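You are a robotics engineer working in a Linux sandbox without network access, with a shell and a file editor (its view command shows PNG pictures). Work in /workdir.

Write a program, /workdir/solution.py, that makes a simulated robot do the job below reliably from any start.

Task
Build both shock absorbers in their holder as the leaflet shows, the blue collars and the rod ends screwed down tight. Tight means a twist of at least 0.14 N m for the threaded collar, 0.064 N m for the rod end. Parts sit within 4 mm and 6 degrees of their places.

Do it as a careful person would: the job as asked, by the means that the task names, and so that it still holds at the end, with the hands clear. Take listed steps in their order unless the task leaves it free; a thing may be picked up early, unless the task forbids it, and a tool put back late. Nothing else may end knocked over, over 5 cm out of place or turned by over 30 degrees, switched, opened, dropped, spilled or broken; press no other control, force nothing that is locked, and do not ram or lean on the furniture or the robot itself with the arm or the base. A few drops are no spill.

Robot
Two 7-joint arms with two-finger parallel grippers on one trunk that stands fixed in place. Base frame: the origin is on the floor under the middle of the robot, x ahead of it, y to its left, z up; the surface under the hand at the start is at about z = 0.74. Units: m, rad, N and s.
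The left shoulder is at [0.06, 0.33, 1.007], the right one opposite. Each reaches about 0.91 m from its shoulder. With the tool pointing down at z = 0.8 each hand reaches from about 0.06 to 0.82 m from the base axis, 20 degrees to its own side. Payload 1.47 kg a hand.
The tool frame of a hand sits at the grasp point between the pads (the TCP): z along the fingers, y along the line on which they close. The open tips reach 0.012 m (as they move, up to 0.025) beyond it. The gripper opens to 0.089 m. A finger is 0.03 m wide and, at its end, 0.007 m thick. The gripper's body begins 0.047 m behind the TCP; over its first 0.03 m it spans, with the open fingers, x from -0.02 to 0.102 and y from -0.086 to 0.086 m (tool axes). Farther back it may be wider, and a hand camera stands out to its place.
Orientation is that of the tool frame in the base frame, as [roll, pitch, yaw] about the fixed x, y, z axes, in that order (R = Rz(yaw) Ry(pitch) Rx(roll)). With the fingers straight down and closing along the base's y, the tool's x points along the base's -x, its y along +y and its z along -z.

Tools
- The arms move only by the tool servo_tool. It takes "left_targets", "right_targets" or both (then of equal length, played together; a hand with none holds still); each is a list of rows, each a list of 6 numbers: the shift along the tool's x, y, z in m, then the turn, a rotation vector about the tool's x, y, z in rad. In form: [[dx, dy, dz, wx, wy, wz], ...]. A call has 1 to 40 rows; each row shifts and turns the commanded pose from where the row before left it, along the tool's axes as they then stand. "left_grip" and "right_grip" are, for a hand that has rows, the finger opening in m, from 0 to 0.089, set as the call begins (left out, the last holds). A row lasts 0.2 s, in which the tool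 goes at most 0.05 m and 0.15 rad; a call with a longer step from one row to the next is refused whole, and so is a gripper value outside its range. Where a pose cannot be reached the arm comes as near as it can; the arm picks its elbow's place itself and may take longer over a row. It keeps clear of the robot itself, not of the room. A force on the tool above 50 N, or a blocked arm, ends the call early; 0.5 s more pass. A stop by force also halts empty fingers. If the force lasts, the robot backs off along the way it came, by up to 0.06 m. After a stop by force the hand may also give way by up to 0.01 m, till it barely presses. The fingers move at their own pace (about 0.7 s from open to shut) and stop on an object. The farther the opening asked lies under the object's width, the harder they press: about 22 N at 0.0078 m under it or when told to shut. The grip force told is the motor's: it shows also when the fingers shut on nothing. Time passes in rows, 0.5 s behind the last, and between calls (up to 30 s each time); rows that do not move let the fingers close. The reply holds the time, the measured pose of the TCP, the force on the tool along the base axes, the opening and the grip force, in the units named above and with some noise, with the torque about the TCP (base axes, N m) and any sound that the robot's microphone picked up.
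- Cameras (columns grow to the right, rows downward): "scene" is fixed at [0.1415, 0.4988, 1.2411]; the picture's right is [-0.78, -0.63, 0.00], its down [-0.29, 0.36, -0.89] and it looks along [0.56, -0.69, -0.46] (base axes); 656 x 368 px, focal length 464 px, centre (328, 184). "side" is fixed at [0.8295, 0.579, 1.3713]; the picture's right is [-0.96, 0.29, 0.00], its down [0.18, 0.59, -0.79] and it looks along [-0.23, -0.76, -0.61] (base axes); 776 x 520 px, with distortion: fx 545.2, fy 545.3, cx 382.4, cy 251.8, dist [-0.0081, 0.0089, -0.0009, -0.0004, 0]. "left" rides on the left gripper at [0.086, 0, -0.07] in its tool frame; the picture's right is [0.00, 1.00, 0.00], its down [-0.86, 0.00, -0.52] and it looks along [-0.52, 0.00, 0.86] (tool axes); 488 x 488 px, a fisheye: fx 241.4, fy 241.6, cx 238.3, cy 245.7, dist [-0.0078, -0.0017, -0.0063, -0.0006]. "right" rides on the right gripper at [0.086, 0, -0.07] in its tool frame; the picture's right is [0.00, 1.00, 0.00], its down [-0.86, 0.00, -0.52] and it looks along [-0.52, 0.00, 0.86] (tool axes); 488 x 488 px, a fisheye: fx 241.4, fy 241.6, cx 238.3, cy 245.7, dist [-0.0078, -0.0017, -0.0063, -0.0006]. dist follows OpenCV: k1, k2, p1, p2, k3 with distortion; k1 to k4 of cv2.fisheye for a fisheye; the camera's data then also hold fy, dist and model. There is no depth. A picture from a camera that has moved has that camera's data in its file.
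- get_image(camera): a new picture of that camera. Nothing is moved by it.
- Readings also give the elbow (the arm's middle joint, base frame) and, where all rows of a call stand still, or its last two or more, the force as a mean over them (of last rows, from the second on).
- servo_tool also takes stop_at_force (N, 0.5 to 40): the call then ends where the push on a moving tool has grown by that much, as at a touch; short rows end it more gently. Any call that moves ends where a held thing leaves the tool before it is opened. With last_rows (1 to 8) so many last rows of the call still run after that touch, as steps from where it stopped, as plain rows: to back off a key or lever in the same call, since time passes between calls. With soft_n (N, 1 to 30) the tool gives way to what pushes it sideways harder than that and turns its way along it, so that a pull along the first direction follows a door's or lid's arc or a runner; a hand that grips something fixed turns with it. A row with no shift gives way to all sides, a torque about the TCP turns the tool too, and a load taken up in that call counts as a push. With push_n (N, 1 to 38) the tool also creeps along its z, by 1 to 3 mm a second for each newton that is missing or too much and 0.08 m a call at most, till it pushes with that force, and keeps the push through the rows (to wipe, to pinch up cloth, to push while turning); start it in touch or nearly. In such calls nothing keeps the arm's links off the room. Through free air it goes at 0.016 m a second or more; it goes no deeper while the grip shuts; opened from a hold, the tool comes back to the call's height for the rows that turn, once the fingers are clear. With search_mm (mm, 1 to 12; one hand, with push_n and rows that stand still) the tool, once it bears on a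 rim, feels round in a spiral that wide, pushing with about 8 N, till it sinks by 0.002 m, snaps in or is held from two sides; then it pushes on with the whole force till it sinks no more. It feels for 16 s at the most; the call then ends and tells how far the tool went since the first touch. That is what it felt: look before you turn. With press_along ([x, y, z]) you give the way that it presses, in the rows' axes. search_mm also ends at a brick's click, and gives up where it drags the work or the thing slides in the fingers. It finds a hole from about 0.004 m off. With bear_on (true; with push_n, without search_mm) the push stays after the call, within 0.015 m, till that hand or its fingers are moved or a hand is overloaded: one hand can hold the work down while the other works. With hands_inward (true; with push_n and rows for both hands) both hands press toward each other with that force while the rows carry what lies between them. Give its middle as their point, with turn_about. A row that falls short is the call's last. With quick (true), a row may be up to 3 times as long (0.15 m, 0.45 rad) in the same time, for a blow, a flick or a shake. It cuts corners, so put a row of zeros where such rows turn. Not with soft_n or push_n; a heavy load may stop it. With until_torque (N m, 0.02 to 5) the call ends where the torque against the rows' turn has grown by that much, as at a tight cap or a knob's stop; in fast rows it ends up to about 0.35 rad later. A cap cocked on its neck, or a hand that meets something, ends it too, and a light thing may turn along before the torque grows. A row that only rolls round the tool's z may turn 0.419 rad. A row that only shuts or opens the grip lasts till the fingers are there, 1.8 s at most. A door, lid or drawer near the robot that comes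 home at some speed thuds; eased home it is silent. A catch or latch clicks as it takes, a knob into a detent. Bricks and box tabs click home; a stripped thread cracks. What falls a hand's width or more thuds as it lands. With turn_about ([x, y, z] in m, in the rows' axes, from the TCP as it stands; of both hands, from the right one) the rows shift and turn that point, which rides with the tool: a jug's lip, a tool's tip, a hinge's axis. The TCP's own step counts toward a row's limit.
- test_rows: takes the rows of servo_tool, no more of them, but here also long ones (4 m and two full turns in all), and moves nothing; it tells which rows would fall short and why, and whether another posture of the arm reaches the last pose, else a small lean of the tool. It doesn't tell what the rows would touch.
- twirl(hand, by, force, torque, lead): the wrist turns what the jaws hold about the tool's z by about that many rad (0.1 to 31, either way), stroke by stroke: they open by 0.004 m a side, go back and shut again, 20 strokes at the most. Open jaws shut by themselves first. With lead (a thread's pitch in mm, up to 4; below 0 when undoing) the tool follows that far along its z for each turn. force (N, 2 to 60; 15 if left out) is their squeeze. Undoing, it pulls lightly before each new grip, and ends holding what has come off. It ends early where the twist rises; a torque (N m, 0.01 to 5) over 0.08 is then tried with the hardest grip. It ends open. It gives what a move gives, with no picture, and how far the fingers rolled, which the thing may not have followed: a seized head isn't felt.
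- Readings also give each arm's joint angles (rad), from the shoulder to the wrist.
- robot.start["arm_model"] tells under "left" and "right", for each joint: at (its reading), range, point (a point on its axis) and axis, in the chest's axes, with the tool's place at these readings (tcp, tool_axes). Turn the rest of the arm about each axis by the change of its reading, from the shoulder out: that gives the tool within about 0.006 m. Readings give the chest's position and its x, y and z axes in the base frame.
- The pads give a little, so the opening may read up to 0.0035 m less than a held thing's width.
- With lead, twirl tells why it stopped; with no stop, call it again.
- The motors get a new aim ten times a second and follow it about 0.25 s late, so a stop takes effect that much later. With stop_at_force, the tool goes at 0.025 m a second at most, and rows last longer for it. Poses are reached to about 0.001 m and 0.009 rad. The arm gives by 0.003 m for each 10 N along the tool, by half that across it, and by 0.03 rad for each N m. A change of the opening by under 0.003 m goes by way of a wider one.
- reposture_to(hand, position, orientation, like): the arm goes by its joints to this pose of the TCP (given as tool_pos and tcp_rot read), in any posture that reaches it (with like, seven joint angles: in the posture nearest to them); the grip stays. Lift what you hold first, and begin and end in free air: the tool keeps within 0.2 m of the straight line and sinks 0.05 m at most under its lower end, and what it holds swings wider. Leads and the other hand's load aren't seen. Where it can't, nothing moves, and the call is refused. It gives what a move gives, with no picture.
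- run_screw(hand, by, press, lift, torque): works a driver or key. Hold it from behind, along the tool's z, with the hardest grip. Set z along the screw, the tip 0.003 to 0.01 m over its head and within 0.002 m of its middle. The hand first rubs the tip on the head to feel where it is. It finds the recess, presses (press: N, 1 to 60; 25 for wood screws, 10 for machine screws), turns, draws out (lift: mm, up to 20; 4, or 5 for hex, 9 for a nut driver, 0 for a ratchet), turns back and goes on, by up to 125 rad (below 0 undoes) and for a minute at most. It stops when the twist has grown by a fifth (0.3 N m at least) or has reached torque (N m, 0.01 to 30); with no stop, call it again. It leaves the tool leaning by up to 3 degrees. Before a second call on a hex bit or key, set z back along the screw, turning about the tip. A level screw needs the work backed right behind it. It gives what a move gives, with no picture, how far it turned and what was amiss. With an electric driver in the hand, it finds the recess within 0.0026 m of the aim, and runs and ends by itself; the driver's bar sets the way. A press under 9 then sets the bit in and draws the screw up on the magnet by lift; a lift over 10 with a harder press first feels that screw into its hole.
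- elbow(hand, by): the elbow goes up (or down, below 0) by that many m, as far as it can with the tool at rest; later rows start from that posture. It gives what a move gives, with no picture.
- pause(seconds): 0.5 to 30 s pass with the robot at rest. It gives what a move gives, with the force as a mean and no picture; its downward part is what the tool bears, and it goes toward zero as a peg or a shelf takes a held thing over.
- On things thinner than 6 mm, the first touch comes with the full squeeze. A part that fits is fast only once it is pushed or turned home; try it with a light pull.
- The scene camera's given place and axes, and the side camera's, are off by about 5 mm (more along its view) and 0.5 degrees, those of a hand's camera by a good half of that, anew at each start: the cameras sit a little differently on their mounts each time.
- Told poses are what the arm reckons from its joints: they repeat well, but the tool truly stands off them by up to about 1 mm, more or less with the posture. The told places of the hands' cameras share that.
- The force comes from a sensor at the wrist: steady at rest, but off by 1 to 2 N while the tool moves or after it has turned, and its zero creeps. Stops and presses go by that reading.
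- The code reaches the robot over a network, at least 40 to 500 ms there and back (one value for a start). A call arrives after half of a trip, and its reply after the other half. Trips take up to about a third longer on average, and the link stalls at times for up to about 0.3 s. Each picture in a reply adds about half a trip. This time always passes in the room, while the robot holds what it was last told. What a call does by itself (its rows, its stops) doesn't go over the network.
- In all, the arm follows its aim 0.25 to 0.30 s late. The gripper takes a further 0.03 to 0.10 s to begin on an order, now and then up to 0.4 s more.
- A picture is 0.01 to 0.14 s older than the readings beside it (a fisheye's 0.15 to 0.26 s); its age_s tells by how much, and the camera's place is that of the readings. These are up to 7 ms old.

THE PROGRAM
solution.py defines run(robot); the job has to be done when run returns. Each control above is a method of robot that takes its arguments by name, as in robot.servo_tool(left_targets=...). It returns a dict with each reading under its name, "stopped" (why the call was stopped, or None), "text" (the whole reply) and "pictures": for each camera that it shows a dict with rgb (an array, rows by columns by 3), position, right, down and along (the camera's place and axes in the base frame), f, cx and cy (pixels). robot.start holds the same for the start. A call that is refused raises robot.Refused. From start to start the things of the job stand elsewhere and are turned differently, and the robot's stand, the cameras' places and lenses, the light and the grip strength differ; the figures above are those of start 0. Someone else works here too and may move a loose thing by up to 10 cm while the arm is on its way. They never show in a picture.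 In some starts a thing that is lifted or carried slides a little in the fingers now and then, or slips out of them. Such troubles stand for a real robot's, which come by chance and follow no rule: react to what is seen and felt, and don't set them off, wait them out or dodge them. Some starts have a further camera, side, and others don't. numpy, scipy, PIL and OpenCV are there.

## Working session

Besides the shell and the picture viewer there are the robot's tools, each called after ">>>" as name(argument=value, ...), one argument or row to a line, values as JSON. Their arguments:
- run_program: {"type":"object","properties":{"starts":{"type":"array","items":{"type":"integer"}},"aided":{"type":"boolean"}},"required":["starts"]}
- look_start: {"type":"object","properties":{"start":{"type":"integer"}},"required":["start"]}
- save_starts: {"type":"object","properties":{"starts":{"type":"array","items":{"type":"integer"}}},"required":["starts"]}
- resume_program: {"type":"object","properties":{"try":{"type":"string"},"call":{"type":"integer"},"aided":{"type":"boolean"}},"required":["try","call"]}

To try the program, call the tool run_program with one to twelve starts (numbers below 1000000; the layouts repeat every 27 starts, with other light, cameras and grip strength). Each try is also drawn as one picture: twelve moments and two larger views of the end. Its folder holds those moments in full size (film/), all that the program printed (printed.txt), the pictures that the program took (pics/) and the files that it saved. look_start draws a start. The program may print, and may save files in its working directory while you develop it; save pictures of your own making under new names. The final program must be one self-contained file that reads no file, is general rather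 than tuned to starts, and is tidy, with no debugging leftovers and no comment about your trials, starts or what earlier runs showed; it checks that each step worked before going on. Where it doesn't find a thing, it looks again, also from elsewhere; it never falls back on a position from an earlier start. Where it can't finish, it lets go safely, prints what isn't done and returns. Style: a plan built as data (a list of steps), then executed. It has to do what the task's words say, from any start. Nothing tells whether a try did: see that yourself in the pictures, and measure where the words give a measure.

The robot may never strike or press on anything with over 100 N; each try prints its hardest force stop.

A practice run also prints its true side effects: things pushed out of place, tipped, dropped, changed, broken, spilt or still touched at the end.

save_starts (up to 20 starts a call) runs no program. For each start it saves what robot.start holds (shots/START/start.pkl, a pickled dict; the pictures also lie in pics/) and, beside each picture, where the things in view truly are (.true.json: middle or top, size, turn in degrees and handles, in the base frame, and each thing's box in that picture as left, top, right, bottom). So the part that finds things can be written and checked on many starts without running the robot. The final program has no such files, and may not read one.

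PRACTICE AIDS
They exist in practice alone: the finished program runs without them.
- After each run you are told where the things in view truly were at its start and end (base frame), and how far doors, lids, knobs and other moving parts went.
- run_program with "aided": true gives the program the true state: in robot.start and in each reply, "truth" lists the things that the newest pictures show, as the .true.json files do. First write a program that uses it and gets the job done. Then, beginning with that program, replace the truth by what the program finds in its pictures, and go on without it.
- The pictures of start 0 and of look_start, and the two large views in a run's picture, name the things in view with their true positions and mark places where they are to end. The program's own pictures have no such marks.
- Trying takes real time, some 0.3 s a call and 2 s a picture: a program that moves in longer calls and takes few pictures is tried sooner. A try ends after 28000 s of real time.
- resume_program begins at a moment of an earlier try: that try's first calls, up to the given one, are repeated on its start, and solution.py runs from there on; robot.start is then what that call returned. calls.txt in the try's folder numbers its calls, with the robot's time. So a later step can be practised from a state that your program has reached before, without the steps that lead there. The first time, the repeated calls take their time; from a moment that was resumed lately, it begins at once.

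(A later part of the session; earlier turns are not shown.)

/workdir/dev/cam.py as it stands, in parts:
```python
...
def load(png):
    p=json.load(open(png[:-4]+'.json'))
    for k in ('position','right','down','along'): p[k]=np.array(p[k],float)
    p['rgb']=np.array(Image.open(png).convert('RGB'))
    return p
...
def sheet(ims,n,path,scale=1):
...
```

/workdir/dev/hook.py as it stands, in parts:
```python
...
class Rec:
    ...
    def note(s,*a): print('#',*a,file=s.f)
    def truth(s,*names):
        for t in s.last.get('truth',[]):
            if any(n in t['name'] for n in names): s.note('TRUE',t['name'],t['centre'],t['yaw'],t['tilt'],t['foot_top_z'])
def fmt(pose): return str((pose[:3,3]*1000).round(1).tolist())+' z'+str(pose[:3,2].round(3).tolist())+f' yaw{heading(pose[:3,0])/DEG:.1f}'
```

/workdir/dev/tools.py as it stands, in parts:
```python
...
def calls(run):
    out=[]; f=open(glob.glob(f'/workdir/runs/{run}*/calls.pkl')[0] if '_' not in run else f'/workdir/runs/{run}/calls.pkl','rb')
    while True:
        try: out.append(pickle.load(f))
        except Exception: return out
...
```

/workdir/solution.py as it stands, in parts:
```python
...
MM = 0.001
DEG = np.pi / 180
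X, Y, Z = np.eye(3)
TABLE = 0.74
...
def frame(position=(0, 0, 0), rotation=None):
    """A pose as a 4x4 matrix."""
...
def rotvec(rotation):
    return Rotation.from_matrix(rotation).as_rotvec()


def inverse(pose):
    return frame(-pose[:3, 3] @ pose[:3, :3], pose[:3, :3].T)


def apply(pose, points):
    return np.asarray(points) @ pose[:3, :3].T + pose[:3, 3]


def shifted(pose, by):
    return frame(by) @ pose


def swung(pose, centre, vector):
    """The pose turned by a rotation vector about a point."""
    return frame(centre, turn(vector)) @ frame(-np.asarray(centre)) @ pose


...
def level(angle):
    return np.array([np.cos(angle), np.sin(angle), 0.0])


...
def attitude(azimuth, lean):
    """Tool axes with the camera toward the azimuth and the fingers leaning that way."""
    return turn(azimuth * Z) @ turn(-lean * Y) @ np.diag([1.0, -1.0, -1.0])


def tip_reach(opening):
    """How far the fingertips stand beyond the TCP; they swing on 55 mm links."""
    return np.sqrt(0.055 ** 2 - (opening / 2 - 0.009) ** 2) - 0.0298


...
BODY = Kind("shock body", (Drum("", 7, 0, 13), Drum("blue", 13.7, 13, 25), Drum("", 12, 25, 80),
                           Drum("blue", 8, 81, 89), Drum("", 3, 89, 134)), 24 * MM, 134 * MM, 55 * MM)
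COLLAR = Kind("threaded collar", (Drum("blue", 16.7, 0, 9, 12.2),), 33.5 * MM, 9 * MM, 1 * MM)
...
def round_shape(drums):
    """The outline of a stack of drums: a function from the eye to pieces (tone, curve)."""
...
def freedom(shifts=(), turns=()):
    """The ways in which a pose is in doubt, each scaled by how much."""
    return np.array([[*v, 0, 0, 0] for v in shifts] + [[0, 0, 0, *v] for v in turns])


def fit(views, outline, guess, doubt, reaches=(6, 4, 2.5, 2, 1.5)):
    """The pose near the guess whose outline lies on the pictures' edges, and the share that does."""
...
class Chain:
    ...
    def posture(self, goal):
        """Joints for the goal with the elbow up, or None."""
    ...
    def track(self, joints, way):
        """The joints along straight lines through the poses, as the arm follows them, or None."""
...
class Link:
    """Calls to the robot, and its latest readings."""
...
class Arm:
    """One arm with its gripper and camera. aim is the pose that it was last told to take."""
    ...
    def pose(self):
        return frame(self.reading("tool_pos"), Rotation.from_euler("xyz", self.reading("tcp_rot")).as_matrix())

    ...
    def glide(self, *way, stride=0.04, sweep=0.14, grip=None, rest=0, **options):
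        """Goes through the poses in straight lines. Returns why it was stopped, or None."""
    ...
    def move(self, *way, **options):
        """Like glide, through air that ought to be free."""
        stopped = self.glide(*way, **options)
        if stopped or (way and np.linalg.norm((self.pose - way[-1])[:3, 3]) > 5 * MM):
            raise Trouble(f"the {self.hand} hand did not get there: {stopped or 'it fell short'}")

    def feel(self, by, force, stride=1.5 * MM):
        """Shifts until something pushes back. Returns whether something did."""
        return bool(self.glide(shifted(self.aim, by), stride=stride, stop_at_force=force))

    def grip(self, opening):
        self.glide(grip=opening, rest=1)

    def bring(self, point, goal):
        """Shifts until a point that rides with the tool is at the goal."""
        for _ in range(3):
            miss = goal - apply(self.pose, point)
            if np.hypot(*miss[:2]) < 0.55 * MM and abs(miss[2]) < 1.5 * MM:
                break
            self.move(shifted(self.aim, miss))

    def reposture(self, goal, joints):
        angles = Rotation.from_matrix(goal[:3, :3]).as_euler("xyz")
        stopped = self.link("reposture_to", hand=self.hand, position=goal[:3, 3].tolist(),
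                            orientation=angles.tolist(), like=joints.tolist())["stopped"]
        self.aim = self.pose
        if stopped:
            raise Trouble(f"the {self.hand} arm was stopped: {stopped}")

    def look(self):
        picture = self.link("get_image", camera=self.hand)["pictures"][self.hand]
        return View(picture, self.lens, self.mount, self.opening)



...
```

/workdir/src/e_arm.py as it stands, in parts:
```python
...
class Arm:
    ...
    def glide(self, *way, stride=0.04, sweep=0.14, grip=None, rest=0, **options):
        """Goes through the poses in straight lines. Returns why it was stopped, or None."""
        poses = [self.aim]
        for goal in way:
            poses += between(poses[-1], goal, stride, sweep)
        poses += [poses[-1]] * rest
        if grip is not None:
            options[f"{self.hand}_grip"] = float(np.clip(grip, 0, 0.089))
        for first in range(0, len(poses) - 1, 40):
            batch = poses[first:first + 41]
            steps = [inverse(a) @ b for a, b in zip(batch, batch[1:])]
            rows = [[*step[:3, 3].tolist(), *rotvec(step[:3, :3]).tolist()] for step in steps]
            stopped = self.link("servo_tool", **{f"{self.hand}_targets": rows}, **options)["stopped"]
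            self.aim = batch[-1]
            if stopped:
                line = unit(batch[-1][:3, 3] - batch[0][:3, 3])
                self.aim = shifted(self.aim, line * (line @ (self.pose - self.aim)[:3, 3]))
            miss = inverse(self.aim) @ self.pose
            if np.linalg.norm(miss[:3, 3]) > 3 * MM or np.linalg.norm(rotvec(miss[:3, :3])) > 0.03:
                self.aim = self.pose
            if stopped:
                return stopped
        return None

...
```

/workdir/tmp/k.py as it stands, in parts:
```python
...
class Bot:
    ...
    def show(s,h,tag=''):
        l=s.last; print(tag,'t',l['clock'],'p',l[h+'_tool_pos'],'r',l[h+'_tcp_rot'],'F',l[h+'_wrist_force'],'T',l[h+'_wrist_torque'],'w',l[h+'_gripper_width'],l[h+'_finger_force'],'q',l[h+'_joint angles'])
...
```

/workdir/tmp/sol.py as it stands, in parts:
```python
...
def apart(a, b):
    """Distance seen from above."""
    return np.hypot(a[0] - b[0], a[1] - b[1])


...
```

```bash
cd /workdir && cat runs/008_start0/calls.log; cat runs/008_start0/calls.txt | cut -c1-200; cat dev/cam.py dev/ba.py; cat tmp/stats_layout.py; cat py
```

```text
1 t3.9 repos r  p[420.0,-249.9,1000.1] az-0.1 l0.1 F[0.7,-2.5,-2.9] T[0.35,0.08,-0.03] w88.9/0.1
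# [657.9, 73.3, 777.0] z[-0.0, -0.0, -1.0] yaw-20.0
2 t7.8 repos l  p[658.0,73.6,876.8] az-20.0 l0.2 F[-1.0,-1.2,3.3] T[0.2,-0.13,0.0] w88.9/0.1
3 t9.1 servo l n=2 grip=0.05 p[657.7,73.0,827.7] az-20.1 l0.3 F[-1.4,-0.9,3.5] T[0.14,-0.18,0.0] w50.0/0.0
4 get_image camera=left
5 t12.7 servo l n=11 stop_at_force=5 p[658.2,72.9,777.8] az-20.1 l0.3 F[0.0,0.0,0.0] T[-0.02,0.01,0.0] w50.0/0.1
6 t14.2 servo l n=1 grip=0.0 p[658.0,72.8,777.7] az-20.1 l0.3 F[-0.1,-0.3,0.3] T[-0.01,0.0,-0.02] w28.1/21.9
7 t15.9 servo l n=3 p[657.5,73.1,898.4] az-20.1 l0.3 F[0.0,-0.1,-0.6] T[0.01,0.02,-0.01] w28.1/21.6
8 get_image camera=left
# TRUE shock body [0.71, 0.054, 0.882] -110.0 90 [0.868, 0.896]
# TRUE shock body [0.683, -0.274, 0.762] -94.0 90 [0.748, 0.776]
# [ 0.2121571   0.28943449  0.066508    2.12982028  1.33534502  1.16925363
 -2.24126124] [ 0.1233925   0.16384655  0.06475551  2.13336149  1.24183011  1.26942493
 -2.30006585]
9 t20.3 repos l  p[482.4,8.7,915.3] az-97.1 l65.1 F[1.0,0.3,-1.4] T[-0.05,0.05,-0.11] w28.1/21.5
10 t24.2 repos r  p[500.3,-133.6,1013.7] az101.0 l65.5 F[0.0,-1.1,-1.8] T[0.32,0.04,-0.04] w88.9/0.1
11 t25.5 servo r n=2 grip=0.05 p[491.2,-84.3,989.9] az101.1 l65.0 F[0.2,-1.1,-1.6] T[0.28,0.05,0.0] w50.0/0.0
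12 get_image camera=right
# TRUE shock body [0.482, -0.03, 0.959] 172.0 26 [0.892, 1.027]
# TRUE shock body [0.683, -0.274, 0.762] -94.0 90 [0.748, 0.776]
# [479.7, -0.4, 900.0] z[0.034, -0.431, 0.902] yaw80.4 [480.3, -1.6, 899.2] z[0.042, -0.42, 0.906] yaw80.5 0.68
13 t27.1 servo r n=1 p[490.2,-71.8,983.7] az101.1 l64.8 F[0.3,-1.3,-1.9] T[0.32,0.06,-0.01] w50.0/0.0
14 t29.4 servo r n=7 stop_at_force=5 p[485.2,-44.3,971.4] az101.1 l64.8 F[0.0,-0.3,-0.1] T[0.03,-0.02,-0.01] w50.0/0.0
15 t30.9 servo r n=1 grip=0.0 p[485.1,-44.6,971.5] az101.1 l64.8 F[-0.6,-0.3,0.5] T[-0.01,0.03,0.02] w23.8/21.9
16 get_image camera=right
17 get_image camera=left
18 t33.3 servo l n=1 grip=0.05 p[482.5,8.8,915.9] az-97.0 l65.0 F[1.2,0.3,-0.5] T[-0.09,0.07,-0.15] w49.7/0.0
19 t35.0 servo l n=3 p[497.8,98.4,957.3] az-96.9 l65.4 F[1.4,0.3,-0.6] T[-0.11,0.08,-0.17] w49.7/0.0
20 get_image camera=right
# TRUE shock body [0.483, -0.03, 0.959] 172.0 26 [0.891, 1.027]
# TRUE shock body [0.683, -0.274, 0.762] -94.0 90 [0.748, 0.776]
21 t39.9 repos l  p[450.1,100.4,949.7] az-35.1 l70.1 F[1.2,0.0,-0.2] T[-0.02,0.03,-0.1] w49.7/0.0
22 reposture_to REFUSED it found no way there; nothing moved
1 3.9 s reposture_to
2 7.8 s reposture_to
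3 9.1 s servo_tool
4 9.4 s get_image
5 12.7 s servo_tool
6 14.2 s servo_tool
7 15.9 s servo_tool
8 16.2 s get_image
9 20.3 s reposture_to
10 24.2 s reposture_to
11 25.5 s servo_tool
12 25.8 s get_image
13 27.1 s servo_tool
14 29.4 s servo_tool
15 30.9 s servo_tool
16 31.3 s get_image
17 31.8 s get_image
18 33.3 s servo_tool
19 35.0 s servo_tool
20 35.3 s get_image
21 39.9 s reposture_to
import numpy as np, cv2, json
from PIL import Image
def load(png):
    p=json.load(open(png[:-4]+'.json'))
    for k in ('position','right','down','along'): p[k]=np.array(p[k],float)
    p['rgb']=np.array(Image.open(png).convert('RGB'))
    return p
def KR(p):
    K=np.array([[p['f'],0,p['cx']],[0,p.get('fy',p['f']),p['cy']],[0,0,1.]])
    R=np.stack([p['right'],p['down'],p['along']],1)
    u,_,v=np.linalg.svd(R)
    return K,u@v
def rays(p,uv):
    K,R=KR(p); uv=np.asarray(uv,float).reshape(-1,1,2)
    if p.get('model')=='fisheye':
        n=cv2.fisheye.undistortPoints(uv,K,np.array(p['dist'],float))
    else:
        n=cv2.undistortPoints(uv,K,np.array(p.get('dist',[0,0,0,0,0]),float))
    d=np.c_[n.reshape(-1,2),np.ones(len(n))]@R.T
    return d/np.linalg.norm(d,axis=1,keepdims=True)
def proj(p,X):
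    K,R=KR(p); X=np.asarray(X,float); sh=X.shape[:-1]
    c=(X.reshape(-1,3)-p['position'])@R
    if p.get('model')=='fisheye':
        r=np.hypot(c[:,0],c[:,1])+1e-12; t=np.arctan2(r,c[:,2]); k=p['dist']
        td=t*(1+k[0]*t**2+k[1]*t**4+k[2]*t**6+k[3]*t**8)
        uv=np.c_[K[0,0]*c[:,0]/r*td+K[0,2],K[1,1]*c[:,1]/r*td+K[1,2]]
    else:
        uv=cv2.projectPoints(c,np.zeros(3),np.zeros(3),K,np.array(p.get('dist',[0,0,0,0,0]),float))[0].reshape(-1,2)
    return uv.reshape(sh+(2,))
def onz(p,uv,z):
    d=rays(p,uv); return p['position']+d*((z-p['position'][2])/d[:,2:3])
def tri(obs):
    A=np.zeros((3,3));b=np.zeros(3)
    for p,uv in obs:
        d=rays(p,uv)[0]; M=np.eye(3)-np.outer(d,d); A+=M; b+=M@p['position']
    return np.linalg.solve(A,b)
def plane(p,o,ex,ey,w,h,res):
    u,v=np.meshgrid(np.arange(w)*res,np.arange(h)*res)
    X=np.asarray(o)+u[...,None]*np.asarray(ex)+v[...,None]*np.asarray(ey)
    m=proj(p,X).astype(np.float32)
    return cv2.remap(p['rgb'],m[...,0],m[...,1],cv2.INTER_CUBIC)
def sheet(ims,n,path,scale=1):
    ims=[np.asarray(i) for i in ims]
    h=max(i.shape[0] for i in ims); w=max(i.shape[1] for i in ims)
    W=np.zeros((h*((len(ims)+n-1)//n),w*n,3),np.uint8)
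    for k,i in enumerate(ims):
        if i.ndim==2: i=np.dstack([i]*3)
        W[k//n*h:k//n*h+i.shape[0],k%n*w:k%n*w+i.shape[1]]=i
    if scale!=1: W=cv2.resize(W,None,fx=scale,fy=scale,interpolation=cv2.INTER_CUBIC if scale>1 else cv2.INTER_AREA)
    Image.fromarray(W).save(path)
def ruled(p,o,ex,ey,u0,u1,v0,v1,k=10,gain=1,tick=5):
    "rectified view, mm ranges, k px per mm"
    ex=np.array(ex,float);ey=np.array(ey,float)
    im=plane(p,np.array(o)+ex*u0/1e3+ey*v0/1e3,ex,ey,int((u1-u0)*k),int((v1-v0)*k),1e-3/k)
    im=(255*(im/255.)**(1/gain)).astype(np.uint8)
    for u in range(int(np.ceil(u0/tick))*tick,u1,tick):
        x=int(round((u-u0)*k))
        if u%(2*tick)==0: cv2.putText(im,str(u),(x-8,12),0,0.4,(255,255,0))
        for v in range(int(np.ceil(v0/tick))*tick,v1,tick):
            y=int(round((v-v0)*k)); cv2.drawMarker(im,(x,y),(255,0,255),0,5 if (u%(2*tick)==0 and v%(2*tick)==0) else 2)
            if v%(2*tick)==0 and u<u0+tick: cv2.putText(im,str(v),(0,y+4),0,0.4,(255,255,0))
    return im
import sys,pickle; sys.path.insert(0,'dev')
from cam import *
from scipy.spatial.transform import Rotation as Rot
from scipy.optimize import least_squares
from scipy.ndimage import map_coordinates,gaussian_filter1d
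def adj(p,c,extra=None):
    K,R=KR(p); q=dict(p); R2=R@Rot.from_rotvec(c[3:6]).as_matrix()
    q['position']=p['position']+R@c[:3]+(0 if extra is None else extra); q['right'],q['down'],q['along']=R2.T; return q
def gridpts(g):
    X=[];T=[]
    for i in range(-4,4):
        for v in np.arange(-7,7,0.1):
            if 0.15<v%1<0.85: X.append((i,v));T.append((0,1))
    for j in range(-7,8):
        for v in np.arange(-4,3,0.1):
            if 0.15<v%1<0.85: X.append((v,j));T.append((1,0))
    return np.array(X),np.array(T)
def world(G,g):
    c,s=np.cos(g[2]),np.sin(g[2]); return np.c_[g[0]+g[4]*(c*G[:,0]-s*G[:,1]),g[1]+g[4]*(s*G[:,0]+c*G[:,1]),np.full(len(G),g[3])]
def ba(P,g0):
    G,T=gridpts(None); x=np.r_[np.zeros(6),g0]
    for R in (8,4,2,2):
        obs=[]
        for p in P:
            q=adj(p,x); uv=proj(q,world(G,x[6:])); t=proj(q,world(G+0.01*T,x[6:]))-uv; n=np.c_[-t[:,1],t[:,0]]; n/=np.linalg.norm(n,axis=1,keepdims=True)
            s=np.arange(-R-3,R+3.01,0.25); S=uv[:,None]+s[None,:,None]*n[:,None]
            rgb=p['rgb'].astype(float); f=lambda im: map_coordinates(im,[S[...,1],S[...,0]],order=1)
            I=f(rgb.mean(2)); green=f(rgb[...,1]/(1+np.maximum(rgb[...,0],rgb[...,2]))).min(1)>1.03
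            r=(-gaussian_filter1d(I,4,axis=1,order=2)*16)[:,11:-11]; k=r[:,1:-1].argmax(1)+1; i=np.arange(len(k))
            d=s[11:-11][k]+0.25*0.5*(r[i,k-1]-r[i,k+1])/(r[i,k-1]-2*r[i,k]+r[i,k+1]-1e-9)
            ok=green&(r[i,k]>1.5)&(np.hypot(uv[:,0]-238,uv[:,1]-245)<232)&(np.abs(d)<R)
            obs.append((G[ok],uv[ok]+d[ok,None]*n[ok],n[ok]))
        def res(x): return [((proj(adj(p,x),world(g,x[6:]))-u)*n).sum(1) for p,(g,u,n) in zip(P,obs)]
        x=least_squares(lambda x:np.concatenate(res(x)),x,loss='cauchy',f_scale=R/5,x_scale=1e-3).x
        print(R,(x*1000).round(2))
    for p,(g,u,n),r in zip(P,obs,res(x)):
        f=lambda e:((proj(adj(p,x+np.r_[0,0,0,e[3:],np.zeros(5)],e[:3]),world(g,x[6:]))-u)*n).sum(1)
        o=least_squares(f,np.zeros(6),loss='cauchy',f_scale=.3,x_scale=1e-3)
        print(len(r),np.median(np.abs(r)).round(2),(o.x*1000).round(2),np.median(np.abs(o.fun)).round(2))
    return x
if __name__=='__main__':
    L=pickle.load(open('runs/005_start0/log.pkl','rb'))
    P=[l['pic'] for l in L[:18]]
    p=load('runs/004_start0/pics/032_right.png'); a=onz(p,[(44+665/4,40+783/4),(44+1112/4,40+785/4)],.74); print(a)
    x=ba(P,[a[0,0],a[0,1],np.arctan2(-(a[1,0]-a[0,0]),a[1,1]-a[0,1]),0.74,0.05])
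    np.save('tmp/cal0r.npy',x)
    for l in L[:3]:
        R=Rot.from_euler('xyz',l['rd']['right_tcp_rot']).as_matrix(); K,C=KR(l['pic']); print((R.T@(l['pic']['position']-l['rd']['right_tool_pos'])).round(4),(R.T@C).round(4).T.tolist())
import json,glob,pickle,numpy as np
def truth(s):
    T={}
    for f in glob.glob(f'shots/{s}/pics/*.true.json'):
        for t in json.load(open(f))['things']:
            T[(t['name'],tuple(t.get('centre',t.get('top',[]))))]=t
    return list(T.values())
if __name__=='__main__':
  for s in range(40):
    T=truth(s)
    d=pickle.load(open(f'shots/{s}/start.pkl','rb'))
    print(s,len(T),list(d['pictures']),[ (p['rgb'].shape[:2],p['f'],p.get('model')) for p in d['pictures'].values()], d['chest position'])
    if s<29: print('   ',' '.join(f"{t['name'].split()[-1]}({t['centre'][0]:.3f},{t['centre'][1]:.3f},{t['foot_top_z'][0]:.3f}"+(f",y{t['yaw']:.0f}" if 'shock' in t['name'] else '')+(f",T{t['tilt']}" if t['tilt'] and 'body' not in t['name'] else '')+")" for t in sorted(T,key=lambda t:t['name'])))
#!/bin/bash
cd /workdir; OMP_NUM_THREADS=1 OPENBLAS_NUM_THREADS=1 PYTHONPATH=/workdir/dev:$PYTHONPATH exec python3 "$@"
```

View /workdir/start0/pics/000_side.png

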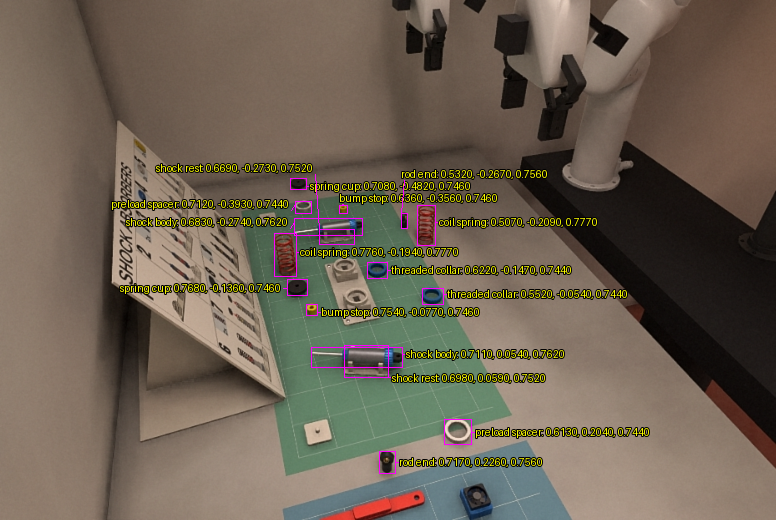

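View /workdir/start0/pics/000_scene.png

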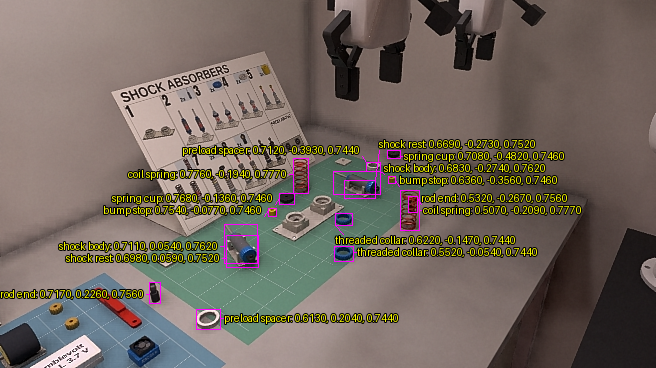

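```bash
cd /workdir && cat > dev/common.py <<'EOF'

def grasp_pose(kind,az,lean,grip_at=None,ahead=None):
    R=attitude(az,lean)
    if ahead is None: ahead=min(0.015,0.0012/max(np.tan(lean),1e-6))+(0.003 if kind.height>0.03 and lean>0.1 else 0)
    corner=(kind.grip_at if grip_at is None else grip_at)*Z-ahead*level(az)
    return frame(corner-R@[-0.015,0,tip_reach(kind.width)],R)
def boot(robot,s=0):
    st=pickle.load(open(f'/workdir/shots/{s}/start.pkl','rb'))
    r=Rec(robot,st); link=Link(r); L,R=Arm(link,'left'),Arm(link,'right')
    link('pause',seconds=0.5); L.aim=L.pose; R.aim=R.pose
    R.mount=np.load('/workdir/tmp/cal0r.npy')[:6]
    return r,link,L,R
def rep(a,g): a.reposture(g,a.chain.posture(g))
EOF
cat > dev/e5.py <<'EOF'
def run(robot):
    r,link,L,R=boot(robot)
    take=grasp_pose(BODY,20*DEG,40*DEG); shape=round_shape(BODY.drums)
    goal=frame([0.6806,-0.1510,0.747])
    way=[shifted(R.aim,[0.03,-0.1,0.0]),shifted(goal@take,0.09*Z)]
    c=R.chain.track(R.joints,way); r.note(None if c is None else c[-1].round(2), R.chain.posture(way[-1]))
    R.move(*way); r.note(R.joints)
    R.move(shifted(goal@take,0.035*Z-0.04*X)); v=R.look(); r.truth('body')
    est=v.tool@inverse(take)
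    seen,share=fit([v],shape,est,freedom(2*MM*np.eye(3),2*DEG*est[:3,:2].T)); r.note(fmt(est),fmt(seen),share)
    held=inverse(v.tool)@seen
    R.move(shifted(goal@inverse(held),0.028*Z)); R.bring(held[:3,3],goal[:3,3]+0.028*Z); L.look(); r.truth('body')
    R.feel(-0.035*Z,6); R.glide(rest=2); L.look(); r.truth('body'); r.note(fmt(R.pose@held))
    R.feel(-0.008*Z,12,0.001); R.glide(rest=2); L.look(); r.truth('body'); r.note(fmt(R.pose@held))
    R.feel(0.002*Z,25,0.001)
    R.grip(0.045); R.move(shifted(R.aim,0.1*Z-0.03*level(20*DEG))); R.look(); L.look(); r.truth('body')
EOF
cat > mk <<'EOF'
#!/bin/bash
cd /workdir; cat src/*.py dev/hook.py dev/common.py "$@" > solution.py
EOF
chmod +x mk; ./mk dev/e5.py
```

```text
(no output)
```

>>> resume_program(
  try="008_start0",
  call=21,
  aided=true,
)

```text
start 0: the program ran to its end; ended at 67 s after 18 calls; force stops 0; side effects: none; picture: runs/009_start0/film.png
truly, at the start (base frame, m): shock body middle [0.711, 0.054, 0.762], turned -110.0 degrees; preload spacer middle [0.613, 0.204, 0.744], turned 114.0 degrees; bump stop middle [0.754, -0.077, 0.746], turned -107.0 degrees; coil spring middle [0.776, -0.194, 0.777], turned 152.0 degrees; spring cup middle [0.768, -0.136, 0.746], turned -163.0 degrees; shock body middle [0.683, -0.274, 0.762], turned -94.0 degrees; preload spacer middle [0.712, -0.393, 0.744], turned 88.0 degrees; bump stop middle [0.636, -0.356, 0.746], turned 178.0 degrees; coil spring middle [0.507, -0.209, 0.777], turned 133.0 degrees; spring cup middle [0.708, -0.482, 0.746], turned 76.0 degrees; threaded collar middle [0.552, -0.054, 0.744], turned -106.0 degrees; rod end middle [0.717, 0.226, 0.756], turned -29.0 degrees; threaded collar middle [0.622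, -0.147, 0.744], turned 53.0 degrees; rod end middle [0.532, -0.267, 0.756], turned 53.0 degrees; shock rest middle [0.669, -0.273, 0.752], turned -94.0 degrees; shock rest middle [0.698, 0.059, 0.752], turned -110.0 degrees
truly, at the end (base frame, m): shock body middle [0.68, -0.152, 0.812], turned 90.0 degrees; preload spacer middle [0.613, 0.204, 0.744], turned 114.0 degrees; bump stop middle [0.754, -0.077, 0.746], turned -107.0 degrees; coil spring middle [0.776, -0.194, 0.777], turned 152.0 degrees; spring cup middle [0.768, -0.136, 0.746], turned -163.0 degrees; shock body middle [0.683, -0.274, 0.762], turned -94.0 degrees; preload spacer middle [0.712, -0.393, 0.744], turned 88.0 degrees; bump stop middle [0.636, -0.356, 0.746], turned 178.0 degrees; coil spring middle [0.507, -0.209, 0.777], turned 133.0 degrees; spring cup middle [0.708, -0.482, 0.746], turned 76.0 degrees; threaded collar middle [0.552, -0.054, 0.744], turned -106.0 degrees; rod end middle [0.717, 0.226, 0.756], turned -29.0 degrees; threaded collar middle [0.622, -0.147, 0.744], turned 53.0 degrees; rod end middle [0.532, -0.267, 0.756], turned 53.0 degrees; shock rest middle [0.669, -0.273, 0.752], turned -94.0 degrees; shock rest middle [0.698, 0.059, 0.752], turned -110.0 degrees
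```

```bash
cd /workdir && cat runs/009_start0/calls.log; ls runs/009_start0/pics; cat > tmp/t.py <<'EOF'
from tools import *
C=calls('009')
ims=[list(r['pictures'].values())[0]['rgb'] for n,k,r in C if n=='get_image']
sheet(ims,3,'tmp/a.png')
EOF
./py tmp/t.py
```

```text
1 t41.3 pause r seconds=0.5 p[485.2,-44.7,970.9] az101.0 l64.8 F[0.0,-0.2,0.2] T[-0.03,0.0,-0.01] w23.8/22.1
# [ 0.51  0.32 -0.17  2.08  0.7   0.07 -0.66] [ 0.18294311  0.3073294   0.12152576  2.1207479   0.21413197  0.0190976
 -0.27626544]
2 t45.1 servo r n=14 p[672.5,-153.5,921.9] az20.4 l39.9 F[0.2,-0.5,-1.0] T[0.08,-0.07,0.02] w23.8/22.0
# [ 0.524  0.319 -0.187  2.073  0.702  0.073 -0.672]
3 t46.4 servo r n=2 p[633.3,-153.9,867.4] az20.3 l40.0 F[0.6,-0.2,-1.3] T[0.08,-0.06,0.02] w23.8/21.7
4 get_image camera=right
# TRUE shock body [0.641, -0.151, 0.849] 90.0 1 [0.782, 0.916]
# TRUE shock body [0.683, -0.274, 0.762] -94.0 90 [0.748, 0.776]
# [643.2, -150.8, 783.7] z[-0.001, 0.007, 1.0] yaw0.2 [642.8, -150.8, 783.7] z[-0.028, -0.007, 1.0] yaw0.2 0.6557377049180327
5 t48.3 servo r n=2 p[675.9,-152.6,859.6] az20.5 l38.1 F[0.6,-0.6,-1.0] T[0.1,-0.02,0.05] w23.8/21.6
6 t49.4 servo r n=1 p[674.7,-152.8,859.3] az20.4 l38.2 F[0.5,-0.9,-1.0] T[0.13,-0.04,0.07] w23.8/21.9
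7 get_image camera=left
# TRUE shock body [0.682, -0.15, 0.841] 90.0 1 [0.774, 0.909]
# TRUE shock body [0.683, -0.274, 0.762] -94.0 90 [0.748, 0.776]
8 t55.0 servo r n=24 stop_at_force=6 p[674.0,-153.5,834.5] az20.3 l38.2 F[-0.3,-1.1,0.2] T[-0.09,0.02,-0.03] w23.8/22.1 stopped=stopped in row 21 (right hand): the force on the tool changed by as much as was asked; the commanded pose now lies on the row's line, as far along as the tool got
9 t56.3 servo r n=2 p[674.1,-153.5,834.8] az20.4 l38.2 F[-0.8,-1.0,0.2] T[-0.1,0.04,-0.02] w23.8/21.9
10 get_image camera=left
# TRUE shock body [0.681, -0.151, 0.817] 90.0 1 [0.75, 0.885]
# TRUE shock body [0.683, -0.274, 0.762] -94.0 90 [0.748, 0.776]
# [680.0, -151.9, 750.7] z[-0.0, 0.003, 1.0] yaw0.4
11 t59.5 servo r n=9 stop_at_force=12 p[673.7,-153.7,829.9] az20.3 l38.5 F[-3.2,-2.1,5.6] T[-0.09,0.16,0.0] w23.8/22.1
12 t60.8 servo r n=2 p[674.0,-153.7,829.9] az20.4 l38.4 F[-3.1,-2.3,5.2] T[-0.11,0.14,0.0] w23.8/21.8
13 get_image camera=left
# TRUE shock body [0.681, -0.151, 0.812] 90.0 1 [0.745, 0.88]
# TRUE shock body [0.683, -0.274, 0.762] -94.0 90 [0.748, 0.776]
# [680.1, -152.0, 745.9] z[-0.003, 0.002, 1.0] yaw0.4
14 t62.8 servo r n=3 stop_at_force=25 p[674.1,-153.7,830.0] az20.4 l38.3 F[-1.6,-1.8,2.3] T[-0.08,0.02,-0.02] w23.8/21.9
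15 t64.1 servo r n=1 grip=0.045 p[673.4,-152.8,829.0] az20.4 l38.3 F[-0.4,0.2,-0.2] T[-0.01,-0.07,-0.04] w44.6/0.0
16 t65.8 servo r n=3 p[645.2,-163.3,929.4] az20.3 l38.3 F[0.0,0.0,-0.2] T[0.01,-0.04,0.0] w44.6/0.0
17 get_image camera=right
18 get_image camera=left
# TRUE shock body [0.68, -0.152, 0.812] 90.0 0 [0.745, 0.879]
# TRUE shock body [0.683, -0.274, 0.762] -94.0 90 [0.748, 0.776]
033_right.json
033_right.png
036_left.json
036_left.png
040_left.json
040_left.png
044_left.json
044_left.png
048_right.json
048_right.png
050_left.json
050_left.png
```

View /workdir/tmp/a.png

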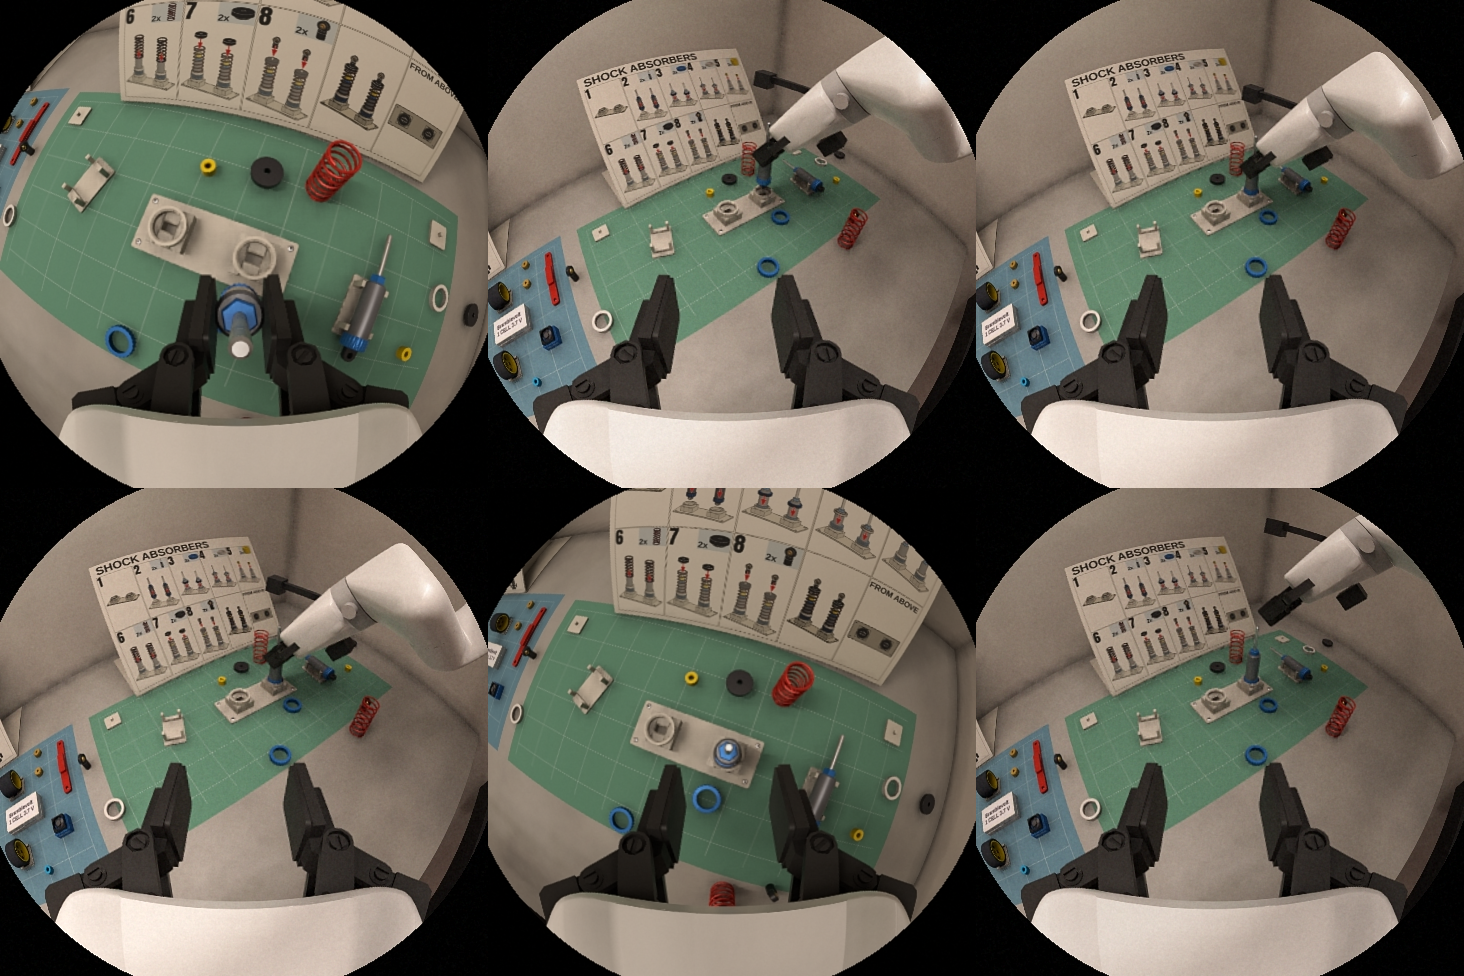

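```bash
cd /workdir
python3 - <<'EOF'
s=open('/workdir/src/e_arm.py').read()
s=s.replace("if np.linalg.norm(miss[:3, 3]) > 3 * MM or np.linalg.norm(rotvec(miss[:3, :3])) > 0.03:","if np.linalg.norm(miss[:3, 3]) > 10 * MM or np.linalg.norm(rotvec(miss[:3, :3])) > 0.03:")
open('/workdir/src/e_arm.py','w').write(s)
EOF
cat >> dev/common.py <<'EOF'
def pick(r,A,kind,xy,az,lean,z=TABLE,squeeze=0,**k):
    g=grasp_pose(kind,az,lean,**k); p=frame([*xy,z]); shape=round_shape(kind.drums)
    high=p@g; high[2,3]=max(0.94,A.aim[2,3]); up=A.aim.copy(); up[2,3]=high[2,3]
    A.move(up,high,shifted(p@g,(kind.height-kind.grip_at+0.012)*Z),grip=kind.width+0.02); v=A.look()
    p,share=fit([v],shape,p,freedom(4*MM*np.eye(3)[:2])); r.note('seen',fmt(p),share)
    A.move(shifted(p@g,0.006*Z),stride=0.02); A.feel(-0.006*Z,4,0.002); A.grip(squeeze)
    held=inverse(A.pose)@p
    up=A.aim.copy(); up[2,3]+=0.15; A.move(up); v=A.look(); r.truth(kind.name)
    est=v.tool@held
    seen,share=fit([v],shape,est,freedom([2*MM*X,2*MM*Y,0.5*MM*Z],[3*DEG*v.tool[:3,1]])); r.note('in hand',fmt(est),fmt(seen),share)
    return inverse(v.tool)@seen
def find_shock(r,A,xy):
    v=A.look(); p,share=fit([v],round_shape(BODY.drums[2:]),frame([*xy,0.745]),freedom(2*MM*np.eye(3)[:2])); r.note('shock',fmt(p),share); return p
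def stroke(r,A,centre,angle,pitch=0.0,step=0.1,**k):
    n=int(np.ceil(abs(angle)/step)); Rm=A.aim[:3,:3]; down=-Z@Rm
    row=[*(down*pitch*angle/n/2/np.pi).tolist(),*(down*angle/n).tolist()]
    if 'push_n' in k: k['press_along']=down.tolist()
    rp=A.link('servo_tool',**{A.hand+'_targets':[row]*n},turn_about=apply(inverse(A.aim),centre).tolist(),**k)
    A.aim=shifted(swung(A.aim,centre,-angle*Z),-Z*pitch*angle/2/np.pi)
    if rp['stopped'] or 'push_n' in k: A.aim=A.pose
    return rp
EOF
cat > dev/e6.py <<'EOF'
def run(robot):
    r,link,L,R=boot(robot)
    sh=find_shock(r,R,(0.680,-0.152))
    L.move(frame([0.58,0.02,0.86],attitude(-50*DEG,70*DEG)),grip=0.089)
    held=pick(r,R,COLLAR,(0.552,-0.054),30*DEG,40*DEG)
    def at(z,az):
        g=frame([*sh[:2,3],z])@inverse(held); return swung(g,sh[:3,3],(az-30*DEG)*Z)
    R.move(at(0.89,50*DEG)); R.look(); R.move(at(0.836,50*DEG),stride=0.02); R.bring(held[:3,3],np.r_[sh[:2,3],0.836]); R.look(); L.look(); r.truth('collar')
    R.feel(-0.07*Z,3,0.002); R.glide(rest=2); r.note(fmt(R.pose@held)); R.look(); L.look(); r.truth('collar','body')
EOF
./mk dev/e6.py; tail -1 runs/009_start0/calls.txt
```

```text
39 66.7 s get_image
```

>>> resume_program(
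  try="009_start0",
  call=39,
  aided=true,
)

```text
start 0: the program crashed; ended at 85 s after 13 calls; force stops 1, the hardest at 59 N; side effects: coilover body is still touched; picture: runs/010_start0/film.png
truly, at the start (base frame, m): shock body middle [0.711, 0.054, 0.762], turned -110.0 degrees; preload spacer middle [0.613, 0.204, 0.744], turned 114.0 degrees; bump stop middle [0.754, -0.077, 0.746], turned -107.0 degrees; coil spring middle [0.776, -0.194, 0.777], turned 152.0 degrees; spring cup middle [0.768, -0.136, 0.746], turned -163.0 degrees; shock body middle [0.683, -0.274, 0.762], turned -94.0 degrees; preload spacer middle [0.712, -0.393, 0.744], turned 88.0 degrees; bump stop middle [0.636, -0.356, 0.746], turned 178.0 degrees; coil spring middle [0.507, -0.209, 0.777], turned 133.0 degrees; spring cup middle [0.708, -0.482, 0.746], turned 76.0 degrees; threaded collar middle [0.552, -0.054, 0.744], turned -106.0 degrees; rod end middle [0.717, 0.226, 0.756], turned -29.0 degrees; threaded collar middle [0.622, -0.147, 0.744], turned 53.0 degrees; rod end middle [0.532, -0.267, 0.756], turned 53.0 degrees; shock rest middle [0.669, -0.273, 0.752], turned -94.0 degrees; shock rest middle [0.698, 0.059, 0.752], turned -110.0 degrees
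truly, at the end (base frame, m): shock body middle [0.684, -0.149, 0.813], turned 90.0 degrees; preload spacer middle [0.613, 0.204, 0.744], turned 114.0 degrees; bump stop middle [0.754, -0.077, 0.746], turned -107.0 degrees; coil spring middle [0.776, -0.194, 0.777], turned 152.0 degrees; spring cup middle [0.768, -0.136, 0.746], turned -163.0 degrees; shock body middle [0.683, -0.274, 0.762], turned -94.0 degrees; preload spacer middle [0.712, -0.393, 0.744], turned 88.0 degrees; bump stop middle [0.636, -0.356, 0.746], turned 178.0 degrees; coil spring middle [0.507, -0.209, 0.777], turned 133.0 degrees; spring cup middle [0.708, -0.482, 0.746], turned 76.0 degrees; threaded collar middle [0.53, 0.011, 0.744], turned -107.0 degrees; rod end middle [0.717, 0.226, 0.756], turned -29.0 degrees; threaded collar middle [0.622, -0.147, 0.744], turned 53.0 degrees; rod end middle [0.532, -0.267, 0.756], turned 53.0 degrees; shock rest middle [0.698, 0.059, 0.752], turned -110.0 degrees; shock rest middle [0.669, -0.273, 0.752], turned -94.0 degrees
Traceback (most recent call last):
  File "solution.py", line 584, in run
    R.move(at(0.89,50*DEG)); R.look(); R.move(at(0.836,50*DEG),stride=0.02); R.bring(held[:3,3],np.r_[sh[:2,3],0.836]); R.look(); L.look(); r.truth('collar')
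                                       ~~~~~~^^^^^^^^^^^^^^^^^^^^^^^^^^^^^^
  File "solution.py", line 484, in move
    raise Trouble(f"the {self.hand} hand did not get there: {stopped or 'it fell short'}")
<run_path>.Trouble: the right hand did not get there: stopped in row 3 (right hand): the force on the tool passed its limit at 59 N (the readings are from after the stop); the commanded pose is now the measured one
```

```bash
cd /workdir && cat > show <<'EOF'
#!/bin/bash
# show [run] [cols] [crop]: log + contact sheet
cd /workdir; R=${1:-$(ls runs | tail -1)}; [ "$R" = "-" ] && R=$(ls runs | tail -1)
sed -e 's/stopped=stopped in/STOP/; s/; the commanded pose now.*got//; s/ (\(left\|right\) hand)//' runs/$R/calls.log | cut -c1-${W:-330}
cat > tmp/show.py <<PY
from tools import *
C=calls('$R')
ims=[list(r['pictures'].values())[0]['rgb'] for n,k,r in C if n=='get_image']
c=${3:-0}
if c: ims=[cv2.resize(i[255-c:255+c,240-c:240+c],(360,360),interpolation=cv2.INTER_CUBIC) for i in ims]
if ims: sheet(ims,${2:-4},'tmp/a.png')
PY
./py tmp/show.py
EOF
chmod +x show; ./show - 4 130
```

```text
1 t68.1 pause r seconds=0.5 p[646.0,-163.1,928.3] az20.2 l38.2 F[-0.2,0.0,-0.2] T[0.01,-0.03,-0.02] w44.6/0.0
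2 get_image camera=right
# shock [681.2, -151.9, 745.0] z[0.0, 0.0, 1.0] yaw0.0 0.7291666666666666
3 t70.6 servo l n=5 grip=0.089 p[579.8,20.0,859.2] az-49.9 l70.0 F[1.4,0.0,-0.1] T[-0.01,0.05,-0.15] w88.9/0.0
4 t73.3 servo r n=9 grip=0.0535 p[547.8,-57.1,790.4] az30.1 l40.3 F[-0.1,0.2,0.2] T[-0.05,0.01,-0.04] w54.0/0.1
5 get_image camera=right
# seen [552.6, -54.0, 740.0] z[0.0, 0.0, 1.0] yaw0.0 0.041666666666666664
6 t75.0 servo r n=1 p[547.5,-56.7,775.9] az30.0 l40.2 F[-0.1,0.1,0.0] T[-0.01,-0.03,-0.03] w54.0/0.0
7 t76.7 servo r n=4 stop_at_force=4 p[547.2,-56.9,770.0] az30.1 l40.2 F[0.1,-0.1,0.1] T[0.01,0.02,0.01] w54.0/0.0
8 t78.6 servo r n=1 grip=0.0 p[547.1,-56.9,770.1] az30.1 l40.2 F[0.0,-0.1,0.0] T[0.01,-0.01,0.01] w0.0/17.9
9 t80.3 servo r n=4 p[546.3,-56.9,920.4] az30.1 l40.2 F[0.1,0.1,0.2] T[0.01,0.0,0.0] w0.0/18.2
10 get_image camera=right
# TRUE threaded collar [0.53, 0.011, 0.744] -107.0 0 [0.74, 0.749]
# TRUE threaded collar [0.622, -0.147, 0.744] 53.0 0 [0.74, 0.749]
# in hand [553.4, -53.2, 890.8] z[0.001, 0.002, 1.0] yaw-0.2 [553.4, -53.2, 890.8] z[0.001, 0.002, 1.0] yaw-0.2 0.0
11 t82.8 servo r n=5 p[676.3,-156.5,921.0] az50.3 l40.1 F[0.0,0.3,0.1] T[-0.02,0.0,-0.02] w0.0/17.6
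12 get_image camera=right
13 t85.1 servo r n=3 p[677.3,-158.3,898.3] az50.5 l41.9 F[-4.9,-0.7,3.6] T[0.03,0.06,0.04] w0.0/17.8 STOP row 3: the force on the tool passed its limit at 59 N (the readings are from after the stop); the commanded pose is now the measured one stops so far=1, the hardest at 59 N
```

View /workdir/tmp/a.png

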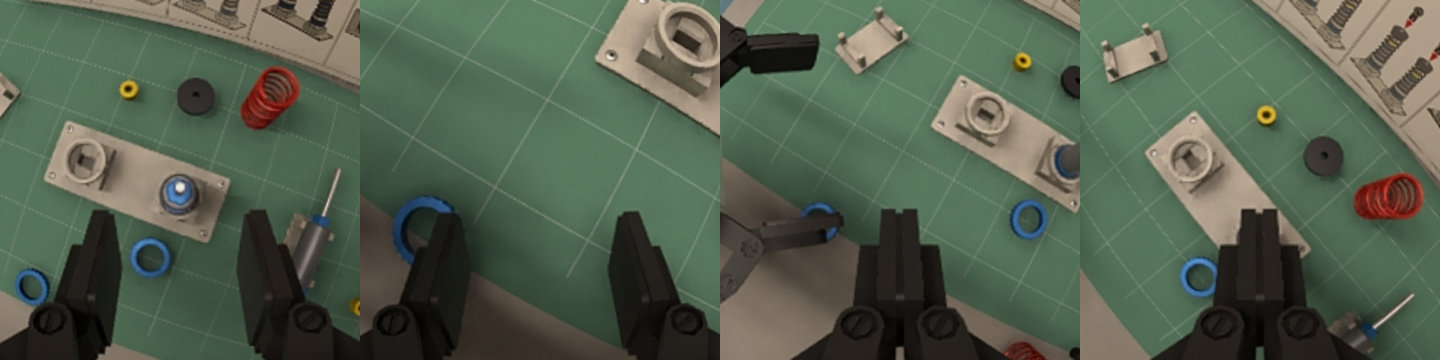

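```bash
cd /workdir && python3 - <<'EOF'
s=open('dev/common.py').read()
s=s.replace("""    p,share=fit([v],shape,p,freedom(4*MM*np.eye(3)[:2])); r.note('seen',fmt(p),share)
""","""    p,share=fit([v],shape,p,freedom(4*MM*np.eye(3)[:2])); r.note('seen',fmt(p),share)
    t=min([t['centre'] for t in r.last['truth'] if t['name']==kind.name],key=lambda c:apart(c,xy))
    if apart(t,xy)>0.003: r.note('MOVED',t); return pick(r,A,kind,t[:2],az,lean,z,squeeze,**k)
""").replace("""    held=inverse(A.pose)@p
""","""    held=inverse(A.pose)@p; assert abs(A.opening-kind.width)<0.005
""")
open('dev/common.py','w').write(s)
s=open('dev/e6.py').read()
l="    L.move(frame([0.58,0.02,0.86],attitude(-50*DEG,70*DEG)),grip=0.089)\n"
s=s.replace(l,"    L.move(frame([0.50,0.22,0.95],attitude(-50*DEG,70*DEG)),grip=0.089)\n").replace("(0.552,-0.054),30*DEG,40*DEG)","(0.552,-0.054),30*DEG,40*DEG)").replace("R.move(at(0.89,50*DEG)); R.look();","R.move(at(0.89,50*DEG)); L.move(frame([0.62,-0.02,0.83],attitude(-60*DEG,70*DEG))); R.look();")
open('dev/e6.py','w').write(s)
EOF
./mk dev/e6.py
```

```text
(no output)
```

>>> resume_program(
  try="009_start0",
  call=39,
  aided=true,
)

```text
start 0: the program ran to its end; ended at 100 s after 24 calls; force stops 0; side effects: coilover collar is still touched; picture: runs/011_start0/film.png
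truly, at the start (base frame, m): shock body middle [0.711, 0.054, 0.762], turned -110.0 degrees; preload spacer middle [0.613, 0.204, 0.744], turned 114.0 degrees; bump stop middle [0.754, -0.077, 0.746], turned -107.0 degrees; coil spring middle [0.776, -0.194, 0.777], turned 152.0 degrees; spring cup middle [0.768, -0.136, 0.746], turned -163.0 degrees; shock body middle [0.683, -0.274, 0.762], turned -94.0 degrees; preload spacer middle [0.712, -0.393, 0.744], turned 88.0 degrees; bump stop middle [0.636, -0.356, 0.746], turned 178.0 degrees; coil spring middle [0.507, -0.209, 0.777], turned 133.0 degrees; spring cup middle [0.708, -0.482, 0.746], turned 76.0 degrees; threaded collar middle [0.552, -0.054, 0.744], turned -106.0 degrees; rod end middle [0.717, 0.226, 0.756], turned -29.0 degrees; threaded collar middle [0.622, -0.147, 0.744], turned 53.0 degrees; rod end middle [0.532, -0.267, 0.756], turned 53.0 degrees; shock rest middle [0.669, -0.273, 0.752], turned -94.0 degrees; shock rest middle [0.698, 0.059, 0.752], turned -110.0 degrees
truly, at the end (base frame, m): shock body middle [0.68, -0.152, 0.812], turned 90.0 degrees; preload spacer middle [0.613, 0.204, 0.744], turned 114.0 degrees; bump stop middle [0.754, -0.077, 0.746], turned -107.0 degrees; coil spring middle [0.776, -0.194, 0.777], turned 152.0 degrees; spring cup middle [0.768, -0.136, 0.746], turned -163.0 degrees; shock body middle [0.683, -0.274, 0.762], turned -94.0 degrees; preload spacer middle [0.712, -0.393, 0.744], turned 88.0 degrees; bump stop middle [0.636, -0.356, 0.746], turned 178.0 degrees; coil spring middle [0.507, -0.209, 0.777], turned 133.0 degrees; spring cup middle [0.708, -0.482, 0.746], turned 76.0 degrees; threaded collar middle [0.682, -0.151, 0.828], turned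 -90.0 degrees; rod end middle [0.717, 0.226, 0.756], turned -29.0 degrees; threaded collar middle [0.622, -0.147, 0.744], turned 53.0 degrees; rod end middle [0.532, -0.267, 0.756], turned 53.0 degrees; shock rest middle [0.698, 0.059, 0.752], turned -110.0 degrees; shock rest middle [0.669, -0.273, 0.752], turned -94.0 degrees
```

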